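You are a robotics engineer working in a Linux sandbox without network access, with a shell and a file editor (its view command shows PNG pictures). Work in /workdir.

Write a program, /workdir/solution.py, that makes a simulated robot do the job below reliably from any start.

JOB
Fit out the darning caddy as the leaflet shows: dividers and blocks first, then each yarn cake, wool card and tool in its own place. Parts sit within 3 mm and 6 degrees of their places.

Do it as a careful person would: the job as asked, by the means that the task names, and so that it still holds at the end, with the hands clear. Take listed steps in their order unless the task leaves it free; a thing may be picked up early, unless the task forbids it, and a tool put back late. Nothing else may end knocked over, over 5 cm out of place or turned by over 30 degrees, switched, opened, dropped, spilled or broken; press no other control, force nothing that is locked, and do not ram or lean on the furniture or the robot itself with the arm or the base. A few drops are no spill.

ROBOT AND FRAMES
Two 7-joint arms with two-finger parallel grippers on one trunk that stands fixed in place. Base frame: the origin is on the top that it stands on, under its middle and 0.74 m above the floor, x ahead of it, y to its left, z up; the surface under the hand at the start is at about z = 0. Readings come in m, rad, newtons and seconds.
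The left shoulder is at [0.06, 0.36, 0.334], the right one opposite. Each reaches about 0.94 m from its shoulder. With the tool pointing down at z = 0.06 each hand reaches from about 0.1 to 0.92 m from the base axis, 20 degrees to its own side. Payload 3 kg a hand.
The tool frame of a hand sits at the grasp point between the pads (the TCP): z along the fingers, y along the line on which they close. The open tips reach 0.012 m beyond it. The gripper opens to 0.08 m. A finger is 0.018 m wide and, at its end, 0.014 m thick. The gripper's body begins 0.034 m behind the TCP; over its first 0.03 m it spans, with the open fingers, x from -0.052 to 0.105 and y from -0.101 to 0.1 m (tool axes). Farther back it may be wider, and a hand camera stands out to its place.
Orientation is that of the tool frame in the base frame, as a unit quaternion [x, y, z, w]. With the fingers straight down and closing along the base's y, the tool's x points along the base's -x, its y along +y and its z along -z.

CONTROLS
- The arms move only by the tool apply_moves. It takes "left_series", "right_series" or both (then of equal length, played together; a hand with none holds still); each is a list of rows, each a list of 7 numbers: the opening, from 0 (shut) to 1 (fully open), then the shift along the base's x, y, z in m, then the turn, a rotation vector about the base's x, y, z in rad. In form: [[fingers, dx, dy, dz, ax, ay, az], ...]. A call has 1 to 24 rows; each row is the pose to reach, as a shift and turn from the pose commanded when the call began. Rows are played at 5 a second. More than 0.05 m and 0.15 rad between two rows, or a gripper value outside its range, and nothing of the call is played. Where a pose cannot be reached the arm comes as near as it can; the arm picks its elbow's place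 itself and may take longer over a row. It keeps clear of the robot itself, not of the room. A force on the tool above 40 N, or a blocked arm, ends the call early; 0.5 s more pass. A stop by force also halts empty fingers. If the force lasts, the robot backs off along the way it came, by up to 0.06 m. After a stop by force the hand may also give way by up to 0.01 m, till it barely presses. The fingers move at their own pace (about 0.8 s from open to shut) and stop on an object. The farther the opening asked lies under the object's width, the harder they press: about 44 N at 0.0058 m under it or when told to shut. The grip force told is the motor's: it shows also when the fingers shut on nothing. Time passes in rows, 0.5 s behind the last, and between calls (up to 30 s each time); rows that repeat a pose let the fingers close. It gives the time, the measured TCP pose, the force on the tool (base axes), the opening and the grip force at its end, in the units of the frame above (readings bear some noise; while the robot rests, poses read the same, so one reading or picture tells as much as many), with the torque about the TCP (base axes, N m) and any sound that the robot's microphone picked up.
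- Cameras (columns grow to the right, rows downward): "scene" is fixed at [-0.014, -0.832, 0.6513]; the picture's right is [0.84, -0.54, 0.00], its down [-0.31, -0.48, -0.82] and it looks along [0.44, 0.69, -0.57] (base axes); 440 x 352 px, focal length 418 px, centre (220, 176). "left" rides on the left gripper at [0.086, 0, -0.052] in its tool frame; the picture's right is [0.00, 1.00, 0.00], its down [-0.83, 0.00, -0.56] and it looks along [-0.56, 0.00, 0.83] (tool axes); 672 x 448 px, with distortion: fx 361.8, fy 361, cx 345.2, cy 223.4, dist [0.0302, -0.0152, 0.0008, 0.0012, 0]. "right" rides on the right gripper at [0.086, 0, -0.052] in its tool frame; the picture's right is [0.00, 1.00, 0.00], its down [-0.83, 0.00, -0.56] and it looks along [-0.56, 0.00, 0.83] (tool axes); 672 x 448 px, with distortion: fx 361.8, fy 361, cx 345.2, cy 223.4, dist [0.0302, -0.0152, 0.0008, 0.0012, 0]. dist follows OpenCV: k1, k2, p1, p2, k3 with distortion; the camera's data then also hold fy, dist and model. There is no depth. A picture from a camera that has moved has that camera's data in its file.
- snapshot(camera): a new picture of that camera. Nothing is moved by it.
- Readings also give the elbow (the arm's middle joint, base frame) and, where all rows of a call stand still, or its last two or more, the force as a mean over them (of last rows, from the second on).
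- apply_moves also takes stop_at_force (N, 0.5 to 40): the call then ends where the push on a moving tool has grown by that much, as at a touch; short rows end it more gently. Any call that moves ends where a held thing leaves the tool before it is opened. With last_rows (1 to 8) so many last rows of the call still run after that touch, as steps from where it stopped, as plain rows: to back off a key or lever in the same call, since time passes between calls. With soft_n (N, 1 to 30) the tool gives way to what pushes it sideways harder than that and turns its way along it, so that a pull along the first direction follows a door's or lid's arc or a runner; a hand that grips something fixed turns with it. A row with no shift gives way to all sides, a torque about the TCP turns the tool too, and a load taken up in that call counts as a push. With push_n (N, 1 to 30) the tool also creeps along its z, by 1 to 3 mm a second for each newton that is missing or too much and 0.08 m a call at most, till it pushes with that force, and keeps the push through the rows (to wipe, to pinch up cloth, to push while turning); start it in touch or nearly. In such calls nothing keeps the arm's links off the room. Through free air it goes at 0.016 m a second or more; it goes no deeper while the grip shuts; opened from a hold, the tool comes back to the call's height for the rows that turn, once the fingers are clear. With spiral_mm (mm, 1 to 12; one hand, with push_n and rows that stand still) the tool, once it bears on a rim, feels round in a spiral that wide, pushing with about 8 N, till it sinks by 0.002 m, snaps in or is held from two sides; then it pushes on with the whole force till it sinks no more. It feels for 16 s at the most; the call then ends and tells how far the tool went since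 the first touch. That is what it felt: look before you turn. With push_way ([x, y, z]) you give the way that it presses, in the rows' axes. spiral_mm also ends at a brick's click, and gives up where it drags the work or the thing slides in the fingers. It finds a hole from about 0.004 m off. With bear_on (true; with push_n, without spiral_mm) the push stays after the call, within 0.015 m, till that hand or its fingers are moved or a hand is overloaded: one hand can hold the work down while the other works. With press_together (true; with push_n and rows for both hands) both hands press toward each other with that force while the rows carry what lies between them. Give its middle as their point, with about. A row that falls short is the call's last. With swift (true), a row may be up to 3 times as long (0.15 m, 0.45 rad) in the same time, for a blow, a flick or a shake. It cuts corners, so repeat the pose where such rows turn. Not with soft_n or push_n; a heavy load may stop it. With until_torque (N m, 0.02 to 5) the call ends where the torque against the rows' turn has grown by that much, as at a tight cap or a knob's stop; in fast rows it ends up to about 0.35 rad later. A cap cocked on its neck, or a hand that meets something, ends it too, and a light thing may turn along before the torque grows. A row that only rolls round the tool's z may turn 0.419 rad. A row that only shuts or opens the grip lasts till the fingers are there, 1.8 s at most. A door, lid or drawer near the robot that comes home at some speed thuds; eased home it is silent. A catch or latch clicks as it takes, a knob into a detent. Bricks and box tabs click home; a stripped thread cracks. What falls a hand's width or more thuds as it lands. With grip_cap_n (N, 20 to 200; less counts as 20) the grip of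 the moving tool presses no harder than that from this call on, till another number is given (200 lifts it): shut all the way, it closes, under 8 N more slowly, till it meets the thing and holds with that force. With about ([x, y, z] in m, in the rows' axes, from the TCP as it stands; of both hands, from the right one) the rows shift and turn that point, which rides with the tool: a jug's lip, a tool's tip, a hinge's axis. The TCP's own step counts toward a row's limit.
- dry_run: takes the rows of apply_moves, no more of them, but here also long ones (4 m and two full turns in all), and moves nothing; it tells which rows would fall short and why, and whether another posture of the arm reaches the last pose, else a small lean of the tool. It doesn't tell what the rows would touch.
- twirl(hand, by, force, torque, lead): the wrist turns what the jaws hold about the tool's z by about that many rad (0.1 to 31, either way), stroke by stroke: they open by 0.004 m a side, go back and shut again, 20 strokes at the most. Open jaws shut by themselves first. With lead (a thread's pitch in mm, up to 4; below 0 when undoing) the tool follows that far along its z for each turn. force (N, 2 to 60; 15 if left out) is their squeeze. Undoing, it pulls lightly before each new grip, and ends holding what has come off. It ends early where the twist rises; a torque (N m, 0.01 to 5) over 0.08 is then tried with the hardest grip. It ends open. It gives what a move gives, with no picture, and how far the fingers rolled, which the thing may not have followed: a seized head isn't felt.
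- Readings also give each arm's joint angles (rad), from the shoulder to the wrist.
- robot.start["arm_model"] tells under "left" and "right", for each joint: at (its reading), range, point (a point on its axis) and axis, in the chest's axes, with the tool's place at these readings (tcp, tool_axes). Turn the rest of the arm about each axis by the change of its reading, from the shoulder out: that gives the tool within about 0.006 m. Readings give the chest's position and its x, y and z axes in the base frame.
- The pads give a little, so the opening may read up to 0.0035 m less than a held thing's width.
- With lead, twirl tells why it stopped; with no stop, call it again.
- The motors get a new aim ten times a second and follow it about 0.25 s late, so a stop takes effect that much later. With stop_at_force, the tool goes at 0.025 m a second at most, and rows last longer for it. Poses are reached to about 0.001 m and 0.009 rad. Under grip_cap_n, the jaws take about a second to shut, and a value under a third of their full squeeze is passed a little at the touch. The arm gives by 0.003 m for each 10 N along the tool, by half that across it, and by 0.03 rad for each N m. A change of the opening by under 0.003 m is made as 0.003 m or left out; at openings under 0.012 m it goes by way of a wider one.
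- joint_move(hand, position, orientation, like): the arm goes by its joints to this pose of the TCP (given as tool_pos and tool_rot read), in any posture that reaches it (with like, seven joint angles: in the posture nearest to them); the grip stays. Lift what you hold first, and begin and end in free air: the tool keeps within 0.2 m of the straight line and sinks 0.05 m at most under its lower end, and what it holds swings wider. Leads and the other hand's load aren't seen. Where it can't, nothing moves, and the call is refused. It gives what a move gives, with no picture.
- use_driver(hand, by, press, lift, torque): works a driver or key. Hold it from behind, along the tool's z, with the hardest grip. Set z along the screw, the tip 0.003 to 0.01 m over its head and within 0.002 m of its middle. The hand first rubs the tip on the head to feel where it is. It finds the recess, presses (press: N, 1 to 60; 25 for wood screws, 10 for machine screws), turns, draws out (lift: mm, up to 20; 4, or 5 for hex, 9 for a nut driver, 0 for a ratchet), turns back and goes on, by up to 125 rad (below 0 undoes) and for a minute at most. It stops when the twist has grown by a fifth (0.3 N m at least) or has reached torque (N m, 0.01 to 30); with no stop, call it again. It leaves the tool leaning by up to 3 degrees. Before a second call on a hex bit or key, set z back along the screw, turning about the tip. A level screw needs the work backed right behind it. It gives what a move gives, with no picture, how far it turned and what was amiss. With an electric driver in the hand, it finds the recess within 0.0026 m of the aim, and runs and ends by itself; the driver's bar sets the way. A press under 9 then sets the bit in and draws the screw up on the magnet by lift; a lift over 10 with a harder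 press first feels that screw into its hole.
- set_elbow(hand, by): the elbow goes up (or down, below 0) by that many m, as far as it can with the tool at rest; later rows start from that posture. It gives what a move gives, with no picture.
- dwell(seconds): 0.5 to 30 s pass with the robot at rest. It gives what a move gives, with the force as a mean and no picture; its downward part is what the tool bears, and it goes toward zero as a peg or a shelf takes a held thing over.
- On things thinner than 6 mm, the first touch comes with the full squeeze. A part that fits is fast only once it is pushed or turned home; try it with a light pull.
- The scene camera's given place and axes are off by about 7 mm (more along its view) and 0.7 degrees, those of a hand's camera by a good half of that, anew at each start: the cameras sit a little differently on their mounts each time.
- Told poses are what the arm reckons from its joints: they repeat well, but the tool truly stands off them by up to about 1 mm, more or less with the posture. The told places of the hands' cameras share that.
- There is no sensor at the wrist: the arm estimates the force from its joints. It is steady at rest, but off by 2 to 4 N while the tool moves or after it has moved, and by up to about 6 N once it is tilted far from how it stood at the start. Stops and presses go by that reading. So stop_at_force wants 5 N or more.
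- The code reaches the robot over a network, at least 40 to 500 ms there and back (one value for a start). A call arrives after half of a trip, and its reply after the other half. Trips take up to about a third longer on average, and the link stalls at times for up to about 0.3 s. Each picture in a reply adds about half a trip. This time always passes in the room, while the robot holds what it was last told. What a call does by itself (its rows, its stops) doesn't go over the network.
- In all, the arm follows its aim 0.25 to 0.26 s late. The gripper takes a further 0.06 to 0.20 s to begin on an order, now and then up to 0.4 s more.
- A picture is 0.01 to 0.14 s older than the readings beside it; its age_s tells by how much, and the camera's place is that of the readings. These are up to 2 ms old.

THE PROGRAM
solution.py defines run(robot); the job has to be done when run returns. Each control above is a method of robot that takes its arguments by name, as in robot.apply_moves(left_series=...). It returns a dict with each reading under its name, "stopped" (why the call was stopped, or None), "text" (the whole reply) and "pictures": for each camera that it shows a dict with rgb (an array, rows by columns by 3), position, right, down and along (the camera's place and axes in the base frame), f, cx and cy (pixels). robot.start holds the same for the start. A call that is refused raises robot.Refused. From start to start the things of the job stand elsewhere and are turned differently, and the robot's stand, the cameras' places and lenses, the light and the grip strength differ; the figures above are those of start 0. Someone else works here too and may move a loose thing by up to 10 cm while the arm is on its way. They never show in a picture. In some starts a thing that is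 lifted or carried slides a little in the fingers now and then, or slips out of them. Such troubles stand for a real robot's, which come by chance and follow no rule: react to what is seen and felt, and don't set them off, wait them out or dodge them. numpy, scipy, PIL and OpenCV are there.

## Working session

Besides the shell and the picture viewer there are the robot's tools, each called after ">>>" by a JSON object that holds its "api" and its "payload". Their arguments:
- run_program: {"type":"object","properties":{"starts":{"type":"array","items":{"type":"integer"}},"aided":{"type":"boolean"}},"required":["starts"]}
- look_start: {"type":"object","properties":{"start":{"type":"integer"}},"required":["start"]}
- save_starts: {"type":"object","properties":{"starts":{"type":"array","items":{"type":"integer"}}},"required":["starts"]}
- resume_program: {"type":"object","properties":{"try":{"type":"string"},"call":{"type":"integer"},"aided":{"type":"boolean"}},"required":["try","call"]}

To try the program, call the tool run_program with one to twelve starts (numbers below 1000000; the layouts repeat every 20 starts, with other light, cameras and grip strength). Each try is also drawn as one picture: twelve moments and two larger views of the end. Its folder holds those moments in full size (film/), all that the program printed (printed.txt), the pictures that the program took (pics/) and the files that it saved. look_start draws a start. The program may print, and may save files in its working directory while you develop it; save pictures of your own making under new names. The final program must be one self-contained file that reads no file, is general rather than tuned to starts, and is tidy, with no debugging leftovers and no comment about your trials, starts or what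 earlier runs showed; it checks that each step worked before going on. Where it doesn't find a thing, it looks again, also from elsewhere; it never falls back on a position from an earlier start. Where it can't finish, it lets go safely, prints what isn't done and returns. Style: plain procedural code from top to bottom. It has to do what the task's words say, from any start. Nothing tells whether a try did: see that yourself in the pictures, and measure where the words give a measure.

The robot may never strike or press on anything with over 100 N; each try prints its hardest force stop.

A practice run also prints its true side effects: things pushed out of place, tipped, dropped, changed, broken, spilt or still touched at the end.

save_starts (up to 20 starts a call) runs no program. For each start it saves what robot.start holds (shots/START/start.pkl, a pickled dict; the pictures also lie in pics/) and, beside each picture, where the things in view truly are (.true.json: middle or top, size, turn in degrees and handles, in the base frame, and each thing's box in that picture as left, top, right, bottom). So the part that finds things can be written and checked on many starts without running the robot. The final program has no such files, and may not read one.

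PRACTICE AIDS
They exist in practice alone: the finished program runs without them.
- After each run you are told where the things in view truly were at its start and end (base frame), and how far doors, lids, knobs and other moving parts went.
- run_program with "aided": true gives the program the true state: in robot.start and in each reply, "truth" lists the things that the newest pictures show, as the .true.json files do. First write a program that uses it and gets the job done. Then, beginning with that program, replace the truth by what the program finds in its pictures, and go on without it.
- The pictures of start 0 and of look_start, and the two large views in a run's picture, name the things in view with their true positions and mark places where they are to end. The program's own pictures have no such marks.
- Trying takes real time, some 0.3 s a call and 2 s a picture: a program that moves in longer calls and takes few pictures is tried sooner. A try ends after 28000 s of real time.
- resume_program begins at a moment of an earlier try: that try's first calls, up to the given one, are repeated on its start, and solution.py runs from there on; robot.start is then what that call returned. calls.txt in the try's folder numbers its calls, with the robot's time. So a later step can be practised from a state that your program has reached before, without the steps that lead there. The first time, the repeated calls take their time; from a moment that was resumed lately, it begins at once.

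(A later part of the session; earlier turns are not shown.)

```bash
cd /workdir && ls && wc -l src/*.py && cat build.py && cat src/p5_job.py
```

```text
_all.py
build.py
c1.py
c2.py
cal4.pkl
cal4b.pkl
collect.py
drop.py
ds.py
ed.py
exlib.txt
fin.py
first5.py
j1.py
keep.pkl
late.py
lib.py
lim2.py
m1.py
m2.py
m3.py
m4.py
m5.py
meas.py
mont.py
pics
runs
shots
solution.py
src
src_bak1
src_bak2
start0
sv.py
t1.py
t2.py
t3.py
t4.py
t5.py
t6.py
t7.py
t8.py
t9.py
tr.py
v
    85 src/dev.py
   307 src/p1_shapes.py
   543 src/p2_vision.py
   307 src/p3_motion.py
   231 src/p4_survey.py
   571 src/p5_job.py
  2044 total
import glob,sys,base64,zlib
src=''.join(open(f).read() for f in sorted(glob.glob('/workdir/src/p[0-9]_*.py')))
if len(sys.argv)<2 or sys.argv[1]!='final':
    src+=open('/workdir/src/dev.py').read()
    for extra in sys.argv[1:]:
        if extra.endswith('.pkl'):
            b=base64.b64encode(zlib.compress(open(extra,'rb').read())).decode()
            src+=f"""
import base64 as _b, zlib as _z
def survey(robot):
    s = _pk.loads(_z.decompress(_b.b64decode("{b}")))
    WORLD.update(s["WORLD"]); HANDS.update(s["HANDS"]); PLACED[:] = s["PLACED"]
_RI = _Robot.__init__
def _init(s, r):
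    _RI(s, r); s.start = dict(r.dwell(seconds=0.5)); s.start["pictures"] = dict.fromkeys(OTHER, dict(position=[0,0,0], right=[1,0,0], down=[0,1,0], along=[0,0,1]))
    _T["n"] = {int(extra.split('_')[-1][:-4])+1}
_Robot.__init__ = _init
_fp = fit_part
def fit_part(robot, name): return name in PLACED or _fp(robot, name)
"""
        else: src+=open(extra).read()
compile(src,'solution.py','exec')
open('/workdir/solution.py','w').write(src);print(len(src.split('\n')),'lines')


# ---------------------------------------------------------------- choosing a grip

# The ways to take each kind: the width in the fingers, the spot on the part (x, z), and the axis they close along.
GRIPS = {"long divider": [(4, 0, 42, "y"), (40, 0, 47, "x")],
         "short divider": [(4, 0, 41, "y"), (4, 17, 32, "y"), (4, -17, 32, "y"), (25, 0, 47, "x")],
         "block": [(54, 0, 44, "y"), (58, 0, 44, "x")],
         "cake": [(49, 0, 44.5, "y")], "mushroom": [(19, 0, 66, "y")], "card": [(3, 0, 64, "y")],
         "tool": [(12, 0, 57, "y")], "needle case": [(16, 0, 65, "y")]}
# The same for parts that lie, and how far under the spot the finger tips may go.
LYING_GRIPS = {
    "long divider": [(40, 0, 43, "x", -0.5), *[(30, x, 15, "z", -0.5) for x in (-70, -45, 45, 70)]],
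    "short divider": [(25, 0, 42, "x", -0.5), *[(30, x, 15, "z", -0.5) for x in (-50, -26, 26, 50)]],
    "card": [(44, 0, 54, "x", 0.8), (44, 0, 12, "x", 0.8), (62, 0, 31, "z", 0.8), (3, 0, 60, "y", 6)],
    "block": [(54, 0, 28, "y", -4), (58, 0, 28, "x", -3), (54, 0, 14, "y", 6), (58, 0, 14, "x", 6)],
    "cake": [(49, 0, 30, "y", 22), (49, 0, 40, "y", 22)],
    "mushroom": [(19, 0, 62, "y", 12), (19, 0, 72, "y", 12), (50, 0, 8, "y", 22)],
    "tool": [(12, 0, 54, "y", 3.5)], "needle case": [(16, 0, 62, "y", 5.5)]}
CLOSING = {"x": (0, 0, 90), "y": (0, 0, 0), "z": (90, 0, 0)}
DROPS = (0, 4, 8, 12, 14)      # how far over its place a part may be let go once it is in
NEARLY_UPRIGHT = pose((0, 0, 4), (0, -15, 0))


def steadied(name):
    """The pose for which a grip is chosen: upright if the part nearly is, a round one with its y level."""
    frame = WORLD[name]
    if tilt_of(name) < 6 or carrier_of(name):
        pivot = (10 if carrier_of(name) else 2 * shape_of(name)["half"][2] - 5) * UP
        return pose(carry(frame, pivot) - pivot) @ spun(bearing(frame[:3, 0]))
    if KIND[name] in ROUND:
        return frame @ spun(bearing(frame[2, :2]))
    return frame


def spin_between(frame, other):
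    """The turn about its own z that brings a pose nearest to another."""
    relative = inverse(frame) @ other
    return np.degrees(np.arctan2(relative[1, 0] - relative[0, 1], relative[0, 0] + relative[1, 1]))


def off_floor(tool, depth):
    """A tool pose, drawn up till its finger tips are clear of the floor and at most so deep under where it was."""
    upward = unit(UP - tool[2, 1] * tool[:3, 1])
    tips = carry(tool, lattice((-9, 9), (-25, 25), [12]))
    needs = [0, *((tool[:3, 3] - tips) @ upward - depth), *((floor_under(tips) + 2.5 - tips[:, 2]) / upward[2])]
    return pose(max(needs) * upward) @ tool


def grips_of(name, start):
    """Tool poses in the frame of a part, each with the width that the fingers meet and its cost."""
    kind, grips = "block" if "block" in name else KIND[name], []
    if not is_lying(start):
        turns = np.arange(0, 360, 7.5 if kind in ROUND else 180)
        for (width, x, z, axis), turn, pitch in itertools.product(GRIPS[kind], turns, range(-40, 41, 10)):
            grip = pose((x, 0, z), CLOSING[axis]) @ tool_pose((0, 0, 0), turn, pitch)
            grips.append((grip, width, abs(pitch) / 20 + (kind in FLAT and axis == "x")))
    if start[2, 2] < 0.9:
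        for (width, x, z, axis, depth), turn, pitch in itertools.product(LYING_GRIPS[kind], (0, 180), range(0, 360, 5)):
            tool = start @ pose((x, 0, z), CLOSING[axis]) @ tool_pose((0, 0, 0), turn, pitch)
            if tool[2, 2] < -0.5:
                grips.append((inverse(start) @ off_floor(tool, depth), width, 1.3 + tool[2, 2]))
                if kind in FLAT and tool[2, 3] > BOARD_TOP + 10:
                    grips.append((inverse(start) @ off_floor(tool, depth + 5), width, 1 + tool[2, 2]))
    return [option for option in grips if (start @ option[0])[2, 2] < -0.5]


def place_of(name):
    """A part's pose as the leaflet has it. A short divider goes a little way along with the long one's notch."""
    holder, place = SEAT[name]
    if KIND[name] == "short divider" and "long divider" in PLACED:
        slack = carry(inverse(WORLD["caddy"]) @ WORLD["long divider"], (place[1, 3], 0, 0)) - place[:3, 3]
        place = pose(np.clip(slack, -0.6, 0.6) * (0.5, 0.5, 0)) @ place
    return WORLD[holder] @ place


def seat_of(name, frame=None):
    """A part's place, in that turn about its axis which looks the same and is nearest to its pose."""
    seat = place_of(name)
    spin = spin_between(seat, WORLD[name] if frame is None else frame)
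    if KIND[name] in ROUND:
        return seat @ spun(spin)
    return seat @ spun(180 * (abs(spin) > 90 and KIND[name] != "drilled block"))


def spins_of(name):
    kind = KIND[name]
    return np.arange(0, 360, 7.5) if kind in ROUND else [0] if kind == "drilled block" else [0, 180]


def room_at(name, points):
    return distances(points + 10 * UP, [solid for other in WORLD if other not in (name, "board")
                                        for solid in solids_of(other)])


def free_spots(name):
    """Points on the open board for a part, well apart from each other, the best first."""
    points = carry(WORLD["board"], lattice(range(-90, 136, 15), range(-390, 391, 15), [0])) * (1, 1, 0)
    points, spots = points + BOARD_TOP * UP, []
    room = room_at(name, points)
    for index in np.argsort(length(points - middle_of(name)) - 6 * np.minimum(room, 120)):
        if room[index] > 50 and all(length(points[index] - other) > 65 for other in [middle_of(name), *spots]):
            spots.append(points[index])
    return spots[:12]


def finger_room(tool, width, spares, cloud):
    """The cost of having open fingers round a part there, and the opening that suits."""
    for cost, spare in enumerate(spares):
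        opening = float(np.clip(width + spare, 12.5, FULL_OPENING))
        gap = hand_gap(tool, opening, cloud, 8)
        if gap > 1.2:
            return 0.5 * cost + (8 - gap) / 8, opening
    return np.inf, None


def effort(side, tool, cloud):
    """The cost of bringing a hand to a pose; endless if the arm cannot, or if its wrist has no room."""
    load = strain(side, tool)
    if load > 1.1 or not wrist_is_clear(side, tool, cloud):
        return np.inf
    crossing = max(0, -OUTWARD[side] * tool[1, 3]) / 250
    cramp = max(0, 160 - wrist_of(side, tool)[0]) / 20
    return max(1.5 * load, 9 * load - 4.5) + crossing + cramp + abs(polar(side, tool)[3]) / 400


def alike(first, second):
    change = inverse(first) @ second
    return length(turn_of(change)) < 12 and length(change[:3, 3]) < 50


def takings(side, name, start, grips):
    """The ways in which a hand can take a part in a pose."""
    cloud = world_cloud([name])
    own = carry(start, shape_of(name)["cloud"])
    for grip, width, grip_cost in grips:
        cost = effort(side, start @ grip, cloud)
        if cost < np.inf and hand_gap(start @ grip, width + 7, own) > 0.3:
            room_cost, opening = finger_room(start @ grip, width, (24, 14, 7), cloud)
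            misses = sum((miss["name"], miss["side"]) == (name, side) and alike(miss["grip"], grip) for miss in MISSES)
            if room_cost < np.inf:
                yield {"name": name, "side": side, "start": start, "grip": grip, "width": width, "opening": opening,
                       "cost": cost + room_cost + grip_cost + misses}


def ending(side, tool, width, drops, cloud):
    """What it costs a hand to let go in a pose, how far above it that has to be, and the opening."""
    load = effort(side, tool, cloud)
    for drop in drops if load < np.inf else []:
        cost, release = finger_room(raised(tool, drop), width, (14, 8, 4), cloud)
        if cost < np.inf:
            return load + cost + drop / 4, drop, release
    return np.inf, None, None


def plans_for(name, goals, final):
    """All ways to take a part and let it go at one of the goals (pose and cost), the best first."""
    cloud, start = world_cloud([name]), steadied(name)
    options = [taking for side in HANDS for taking in takings(side, name, start, grips_of(name, start))]
    plans, endings = [], {}
    for taking, (goal, goal_cost) in itertools.product(options, goals):
        tool = goal @ taking["grip"]
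        key = (taking["side"], *np.round(tool.ravel(), 2))
        if key not in endings:
            endings[key] = ending(taking["side"], tool, taking["width"], DROPS if final else (0,), cloud)
        cost, drop, release = endings[key]
        plans.append({**taking, "cost": taking["cost"] + cost + goal_cost, "goal": goal, "drop": drop,
                      "release": release, "final": final})
    return sorted((plan for plan in plans if plan["cost"] < np.inf), key=lambda plan: plan["cost"])


def seated_goals(name):
    keeps_turn = KIND[name] in IN_STANDS and "divider" not in name
    return [(seat_of(name) @ spun(spin), keeps_turn * (spin != 0)) for spin in spins_of(name)]


def standing_goals(name, spots):
    """A round part that lies may be let go a little short of upright: it rights itself."""
    stances = [(np.eye(4), 0), (NEARLY_UPRIGHT, 1)][:1 + (KIND[name] in ROUND and is_lying(WORLD[name]))]
    return [(pose(spot) @ spun(spin) @ stance, 0.05 * rank + cost)
            for stance, cost in stances for rank, spot in enumerate(spots) for spin in range(0, 360, 30)]


def lying_goals(name):
    """Poses on the open board from which a hand can seat a slim part, or stand up any other."""
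    cloud, spots, goals = world_cloud([name]), free_spots(name), []
    ends = seated_goals(name) if KIND[name] in SLIM else standing_goals(name, spots[:2])
    rests = resting(name, fallen_tilts(name)[:1 + ("block" in name)], [0], [0])
    for lying in [rest @ spun(spin) for rest in rests for spin in (0, 180)[KIND[name] in ROUND:]]:
        grips = [option for spot in spots[:1] for option in grips_of(name, pose(spot) @ lying)]
        useful = {side: [(grip, width, cost) for grip, width, cost in grips
                         if any(ending(side, end @ grip, width, (0, 8), cloud)[0] < 6 for end, _ in ends)]
                  for side in HANDS}
        for spot, yaw in itertools.product(spots, range(0, 360, 30)):
            goal = pose(spot) @ spun(yaw) @ lying
            costs = [taking["cost"] for side in HANDS for taking in takings(side, name, goal, useful[side])]
            if costs and part_gap(name, raised(goal, 10)) > 9:
                goals.append((goal, min(costs) + 3 / len(costs)))
    return sorted(goals, key=lambda goal: goal[1])[:60]


def rounds_of_plans(name):
    """First the plans that seat a part, then those that stand it up on the board, then those that lay it handier.

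    Only the parts that hardly stand alone go straight from lying to their places.
    """
    if KIND[name] in IN_STANDS or not is_lying(WORLD[name]):
        yield plans_for(name, seated_goals(name), True)
    if KIND[name] not in SLIM:
        yield plans_for(name, standing_goals(name, free_spots(name)), False)
    if tilt_of(name) > 25:
        yield plans_for(name, lying_goals(name), False)


def without_flaw(robot, plans):
    """Ask the robot about the first plan; if it falls short, leave out all plans with the same flaw."""
    side, take, leave = plans[0]["side"], *(plans[0][end] @ plans[0]["grip"] for end in ("start", "goal"))
    stops = [HANDS[side]["aim"], raised(take, 110), take, raised(take, 110), raised(leave, 110), leave]
    way = [from_polar(side, row) for first, last in zip(stops, stops[1:])
           for row in np.linspace(polar(side, first), polar(side, last), 5)[1:]]
    make_way(robot, side, way)
    for end, tool, count in (("start", take, 12), ("goal", leave, 20)):
        if not reachable(robot, side, way[:count]):
            return [plan for plan in plans if plan["side"] != side or not alike(plan[end] @ plan["grip"], tool)]
    return plans


def choose_plan(robot, name):
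    """The best plan that the robot itself finds within its reach."""
    if any(is_wound(side) for side in HANDS):
        park_both(robot)
    for plans in rounds_of_plans(name):
        while plans:
            plan, plans = plans[0], without_flaw(robot, plans)
            if plans and plans[0] is plan:
                return plan
    raise RuntimeError(f"neither hand can take the {name} as it lies")


# ---------------------------------------------------------------- taking a part

def still_there(view, name):
    """Measure a loose part, and its stand, afresh in a close view; tells whether it is where it was thought to be."""
    known, stand, kind = dict(WORLD), carrier_of(name), KIND[name]
    play = ((0.7, 1.5, 0.2, 3.5, 0.2, 0.3) if stand and kind in FLAT else (1, 1, 0.2, 1, 1, 3) if stand
            else (2, 2, 1, 2, 2, 4) if tilt_of(name) > 3 else (2, 2, 0.2, 0.2, 0.2, 3))
    if not stand or polish([view], stand, (3, 3, 1.2, 0.1, 0.1, 1.5)) > 1.5 * SURE:
        refine([view], name, play)
        least = SURE if kind == "card" else 0.55 * CERTAIN[kind]
        if polish([view], name, play) > least and length(WORLD[name][:3, 3] - known[name][:3, 3]) < 10:
            return True
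    WORLD.update(known)
    return False


def take(robot, name, plan):
    side = plan["side"]
    hand, start = HANDS[side], steadied(name)
    hand["fingers"] = max(plan["opening"], 30)
    travel(robot, side, raised(start @ plan["grip"], 50))
    set_fingers(robot, side, plan["opening"])
    view = take_view(robot, side)
    if not still_there(view, name):
        raise RuntimeError(f"the {name} is not where it was")
    follow_changes([view], [other for other in SEAT if KIND[other] not in IN_STANDS])
    target = steadied(name) @ spun(spin_between(steadied(name), start) * (KIND[name] in ROUND)) @ plan["grip"]
    if hand_gap(target, plan["opening"], world_cloud([name])) < 0.3:
        raise RuntimeError(f"there is no room for the fingers round the {name}")
    glide(robot, side, raised(target, 30), 10)
    if not glide(robot, side, target, 4, stop_at_force=9):
        raise RuntimeError(f"the fingers met something on their way to the {name}")
    if KIND[name] in IN_STANDS and is_lying(WORLD[name]):
        glide(robot, side, raised(target, -4.5), 0.7, stop_at_force=5)
    set_fingers(robot, side, 0, grip_cap_n=30)
    if not plan["width"] - 3.5 < hand["opening"] < plan["width"] + 4 or hand["opening"] < 1:
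        raise RuntimeError(f"the fingers did not close on the {name}")
    hand.update(holds=name, width=plan["width"], grasp=inverse(plan["grip"]), plan=plan)
    WORLD[name] = hand["tool"] @ hand["grasp"]
    glide(robot, side, raised(hand["aim"], 30), 5)


# ---------------------------------------------------------------- putting a part in its place

IN_HAND_PLAY = (2.5, 0.8, 2.5, 1, 3, 0.5)
SLIDING_PLAYS = (IN_HAND_PLAY, (3, 0.8, 7, 2, 4, 0.5), (7, 0.8, 7, 1, 5, 0.5), (4, 0.8, 5, 2, 12, 0.5))
SWINGING_PLAY = (6, 0.8, 6, 1, 7, 0.5)
TRACKING_PLAY = (0.8, 0.4, 0.8, 0.6, 1.5, 0.3)
SEATED_PLAY = (1.5, 1.5, 1.5, 2.5, 2.5, 0.7)
# How well the foot of each kind is lined up before it goes down.
FINE = {"long divider": 0.6, "short divider": 0.6, "slotted block": 0.8, "drilled block": 0.8, "cake": 0.8,
        "mushroom": 0.8, "card": 0.6, "tool": 0.45, "needle case": 0.45}
# How far a part may seem to sit aside, too high and askew. Only cakes and the mushroom have room to stand off;
# all else is right once it is down in its place.
LEEWAY = {**dict.fromkeys(FINE, (4.5, 2.8, 8)), **dict.fromkeys(SLIM, (6, 4.5, 10)),
          "cake": (2.1, 2.8, 5), "mushroom": (2.1, 2.8, 5)}


def foot_offsets(name):
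    """For the corners of a part's foot: how far they are from their places, in the axes of the place."""
    half = shape_of(name)["half"] * (0.3 if KIND[name] in ROUND else 1)
    corners = lattice((-half[0], half[0]), (-half[1], half[1]), [0])
    return carry(inverse(seat_of(name)) @ WORLD[name], corners) - corners


def doubt(views, name):
    """How unsure the foot of a part would remain after fitting it to these views."""
    knowledge = np.eye(6) / 9
    for view in views:
        seen = seen_edges(view, name)
        if seen:
            levers = leverage(seen, WORLD[name]) * seen["weight"][:, None]
            knowledge += levers.T @ levers / 6
    return np.sqrt(np.diag(inverse(knowledge))[:5] @ (1, 1, 0.3, 0.3, 0.3))


def post_watcher(robot, view, name):
    """Bring the free hand to where its camera best adds to the view of the hand that holds a part."""
    holder, side = HANDS[view["side"]], OTHER[view["side"]]
    hand, cloud = HANDS[side], world_cloud()
    point = (WORLD[name][:3, 3] + seat_of(name)[:3, 3]) / 2 + 5 * UP
    hands = hand_solids(holder["tool"], holder["opening"], 1.5)
    options = []
    for tool in [hand["aim"], *viewpoints(side, point, 290, (-25, -10)), *viewpoints(side, point, 350, (-25,))]:
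        if strain(side, tool) < 0.6 and arms_gap(side, tool) > 35 and is_free(side, tool, cloud):
            planned = {**view, "side": side, "told": tool @ hand["mount"], "error": np.eye(4),
                       "hands": hands + hand_solids(tool, FULL_OPENING, 1.5, "fingers")}
            cost = doubt([view, planned], name) + 0.1 * doubt([planned], "caddy") + 0.03 * effort(side, tool, cloud)
            options.append((cost * (0.92 if tool is hand["aim"] else 1), tool))
    for _, tool in sorted(options, key=lambda option: option[0])[:10]:
        if tool is hand["aim"] and hand["fingers"] == FULL_OPENING:
            return
        hand["fingers"] = FULL_OPENING
        way = route(side, tool)
        if min(arms_gap(side, step) for step in way) > 20 and reachable(robot, side, way):
            play(robot, side, way)
            return rest(robot)


def settle(views, name, plays):
    """Fit a part within the first of the plays; within another one, or swung round, if that suits much better."""
    frame, results = WORLD[name], []
    for play, swing in [*itertools.product(plays, [0]), *itertools.product([SWINGING_PLAY], (-40, -20, 20, 40))]:
        if swing and max(score for score, _ in results) > 0.75 * CERTAIN[KIND[name]]:
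            break
        WORLD[name] = frame
        nudge(name, frame_of(name), (0, 0, 0, 0, swing, 0))
        score = [refine(views, name, play) for _ in range(1 + bool(swing))][-1]
        results.append((score - 0.08 * bool(results), WORLD[name]))
    WORLD[name] = max(results, key=lambda result: result[0])[1]


def measure(robot, side, name, *plays):
    """Fit a part and the things that take it to new views of both hands; gives the part's support."""
    views = [take_view(robot, side), take_view(robot, OTHER[side])]
    if in_view(views[1:], "caddy"):
        known = dict(WORLD)
        refine(views[1:], "caddy", (1.8, 1.8, 1, 0.1, 0.1, 0.3))
        blame_view(views[1], "caddy", known)
    settle(views, name, plays)
    plays = {"caddy": (1.5, 1.5, 0.8, 0.15, 0.15, 0.7), name: plays[0]}
    if SEAT[name][0] != "caddy":
        plays[SEAT[name][0]] = (0.5, 0.5, 0.2, 0.2, 0.2, 0.7)
    elif KIND[name] == "short divider":
        plays["long divider"] = (0.3, 0.3, 0.2, 0.5, 0.5, 0.2)
    fit(views, plays, exact=(side,))
    if HANDS[side]["holds"]:
        HANDS[side]["grasp"] = inverse(HANDS[side]["tool"]) @ WORLD[name]
    return support(views, name)


def rim_height(name):
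    """How far above its place a part comes to the narrow part of its way in."""
    seat = seat_of(name)
    narrow = max(1.6, part_gap(name, raised(seat, 8)) + 0.6)
    return next(height for height in range(60, 7, -1) if part_gap(name, raised(seat, height)) < narrow) - 1


def line_up(robot, side, name, height):
    """Hold a part right over its place, at a height."""
    for _ in range(4):
        shift_hand(robot, side, raised(seat_of(name), height) @ inverse(WORLD[name]))
        if measure(robot, side, name, TRACKING_PLAY, *SLIDING_PLAYS[:2]) < 0.4 * SURE:
            raise RuntimeError(f"the {name} is not to be seen in the fingers")
        offsets = foot_offsets(name)
        if np.abs(offsets[:, :2]).max() < FINE[KIND[name]] and np.ptp(offsets[:, 2]) < 1.5:
            return


def wiggle(robot, side, name, size):
    """Feel round in growing circles, with the push that the hand has."""
    aim, foot = HANDS[side]["aim"], WORLD[name][:3, 3]
    twist = 0 if KIND[name] in ROUND else np.degrees(0.7 * size / shape_of(name)["half"][0])
    play(robot, side, [pose(size * share * heading(67 * step))
                       @ turned(aim, twist * share * np.sin(0.45 * step) * UP, foot)
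                       for step, share in enumerate([*np.linspace(0.4, 1, 19), 0.5, 0, 0])])


def lower(robot, side, name, height, step, **options):
    glide(robot, side, raised(HANDS[side]["aim"], height - foot_offsets(name)[:, 2].mean()), step, **options)


def enter(robot, side, name, rim):
    """Lower a part that is lined up past the rim of its place; tells whether it was seen to go in."""
    lower(robot, side, name, rim - 3, 0.8)
    for size in (0, 1.0, 1.6):
        if size:
            wiggle(robot, side, name, size)
        rest(robot, 0.5)
        measure(robot, side, name, TRACKING_PLAY, IN_HAND_PLAY)
        if foot_offsets(name)[:, 2].max() < rim - 1.2:
            return True
    return False


def sink(robot, side, name, height):
    """Lower a part that has gone in to a height over its place; tells whether it got there."""
    for size in (0, 1.0, 1.6):
        if size:
            glide(robot, side, raised(HANDS[side]["aim"], -2), 1)
            wiggle(robot, side, name, size)
            rest(robot, 0.5)
            measure(robot, side, name, TRACKING_PLAY, IN_HAND_PLAY)
        lower(robot, side, name, height, 2, stop_at_force=8)
        if foot_offsets(name)[:, 2].mean() < height + 4.5:
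            return True
    return False


def insert(robot, name, plan):
    side, hand = plan["side"], HANDS[plan["side"]]
    goal, rim = seat_of(name, plan["goal"]), rim_height(name)
    travel(robot, side, raised(goal, rim + 22) @ inverse(hand["grasp"]))
    rest(robot)
    view = take_view(robot, side)
    if refine([view], "caddy", (2, 2, 0.3, 0.05, 0.05, 1)) < SURE:
        raise RuntimeError("the caddy is not where it was")
    post_watcher(robot, view, name)
    for _ in range(3):
        if measure(robot, side, name, *SLIDING_PLAYS) < 0.5 * SURE:
            raise RuntimeError(f"the {name} is not to be seen in the fingers")
        tool = seat_of(name) @ inverse(hand["grasp"])
        if not alike(inverse(hand["grasp"]), plan["grip"]):
            cost, plan["drop"], plan["release"] = ending(side, tool, hand["width"], DROPS, world_cloud([name]))
            if cost == np.inf:
                put_back(robot, name)
                raise RuntimeError(f"the {name} sits too much askew in the fingers")
        glide(robot, side, raised(tool, rim + 10), 3)
        line_up(robot, side, name, rim + 3)
        if enter(robot, side, name, rim) and sink(robot, side, name, plan["drop"]):
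            return
        lower(robot, side, name, rim + 12, 3)
        rest(robot)
    raise RuntimeError(f"the {name} does not go into its place")


def set_down(robot, name, goal):
    side = holder_of(name)
    hand = HANDS[side]
    travel(robot, side, raised(goal @ inverse(hand["grasp"]), 35))
    rest(robot)
    settle([take_view(robot, side)], name, SLIDING_PLAYS)
    hand["grasp"] = inverse(hand["tool"]) @ WORLD[name]
    glide(robot, side, raised(goal @ inverse(hand["grasp"]), 22), 4)
    glide(robot, side, raised(hand["aim"], -26), 1.5, stop_at_force=6)


def let_go(robot, side, opening):
    hand = HANDS[side]
    hand["holds"] = None
    set_fingers(robot, side, opening)
    glide(robot, side, raised(hand["aim"], 25), 5)
    glide(robot, side, raised(hand["aim"], 30), 15)
    rest(robot)


def check_place(robot, side, name):
    """Look at a part that has been let go, and count it as done if it sits as it should."""
    WORLD[name] = place_of(name)
    if measure(robot, side, name, SEATED_PLAY, (2, 2, 7, 4, 4, 2)) < 0.6 * SURE:
        raise RuntimeError(f"the {name} is not to be seen in its place")
    error, middle = inverse(seat_of(name)) @ WORLD[name], shape_of(name)["middle"]
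    offset = carry(error, middle) - middle
    if np.all(np.less((length(offset[:2]), offset[2], length(turn_of(error))), LEEWAY[KIND[name]])):
        PLACED.append(name)
        if KIND[name] in SLIM:
            WORLD[name] = place_of(name)


# ---------------------------------------------------------------- the job

def move_part(robot, name):
    """Take a part, unless it is held already, and bring it to its place or stand it up on the board."""
    if not holder_of(name):
        MISSES.append(choose_plan(robot, name))
        take(robot, name, MISSES[-1])
    plan = HANDS[holder_of(name)]["plan"]
    if plan["final"]:
        insert(robot, name, plan)
    else:
        set_down(robot, name, plan["goal"])
    let_go(robot, plan["side"], plan["release"])
    if plan["final"]:
        check_place(robot, plan["side"], name)
    elif not confirm(robot, name):
        raise RuntimeError(f"the {name} is not to be seen where it was put down")


def back_off(robot):
    """Lift both hands clear of whatever they are near; empty fingers that are shut open a little first."""
    for side, hand in HANDS.items():
        if not hand["holds"] and hand["fingers"] == 0:
            set_fingers(robot, side, max(hand["opening"] + 6, 12.5))
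        if hand["aim"][2, 3] < 170:
            glide(robot, side, raised(hand["aim"], 55), 6)


def put_back(robot, name):
    """Return a held part to where it was taken from."""
    plan = HANDS[holder_of(name)]["plan"]
    set_down(robot, name, plan["start"])
    let_go(robot, plan["side"], plan["opening"])


def fit_part(robot, name):
    """Work on one part until it has been seen in its place; tells whether that came about."""
    trouble = name not in WORLD
    for attempt in range(8):
        try:
            if trouble:
                back_off(robot)
                if holder_of(name) and attempt % 3 == 0:
                    put_back(robot, name)
                if not look_again(robot, name):
                    raise RuntimeError(f"the {name} is not to be found")
            trouble = False
            move_part(robot, name)
        except (RuntimeError, robot.Refused) as error:
            print(f"Trouble with the {name}: {error}.")
            trouble = True
        if name in PLACED:
            return True
    return False


def withdraw(robot):
    """Let go of what is still held, and take both hands out of the way."""
    back_off(robot)
    for side, hand in HANDS.items():
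        if hand["holds"]:
            put_back(robot, hand["holds"])
    park_both(robot)


def run(robot):
    for state in (WORLD, PLACED, MISSES):
        state.clear()
    HANDS.update({side: {"holds": None, "fix": np.eye(4), "gains": np.ones(3)} for side in OTHER})
    note(robot.start)
    for side, hand in HANDS.items():
        hand.update(aim=hand["tool"], fingers=FULL_OPENING,
                    mount=inverse(hand["tool"]) @ told_camera(robot.start["pictures"][side]))
    try:
        survey(robot)
        for name in SEAT:
            if not fit_part(robot, name):
                break
        withdraw(robot)
    except (RuntimeError, robot.Refused) as error:
        print(f"Stopped: {error}.")
    missing = [name for name in SEAT if name not in PLACED]
    print(f"Not done: {', '.join(missing)}." if missing else "All parts are in their places.")
```

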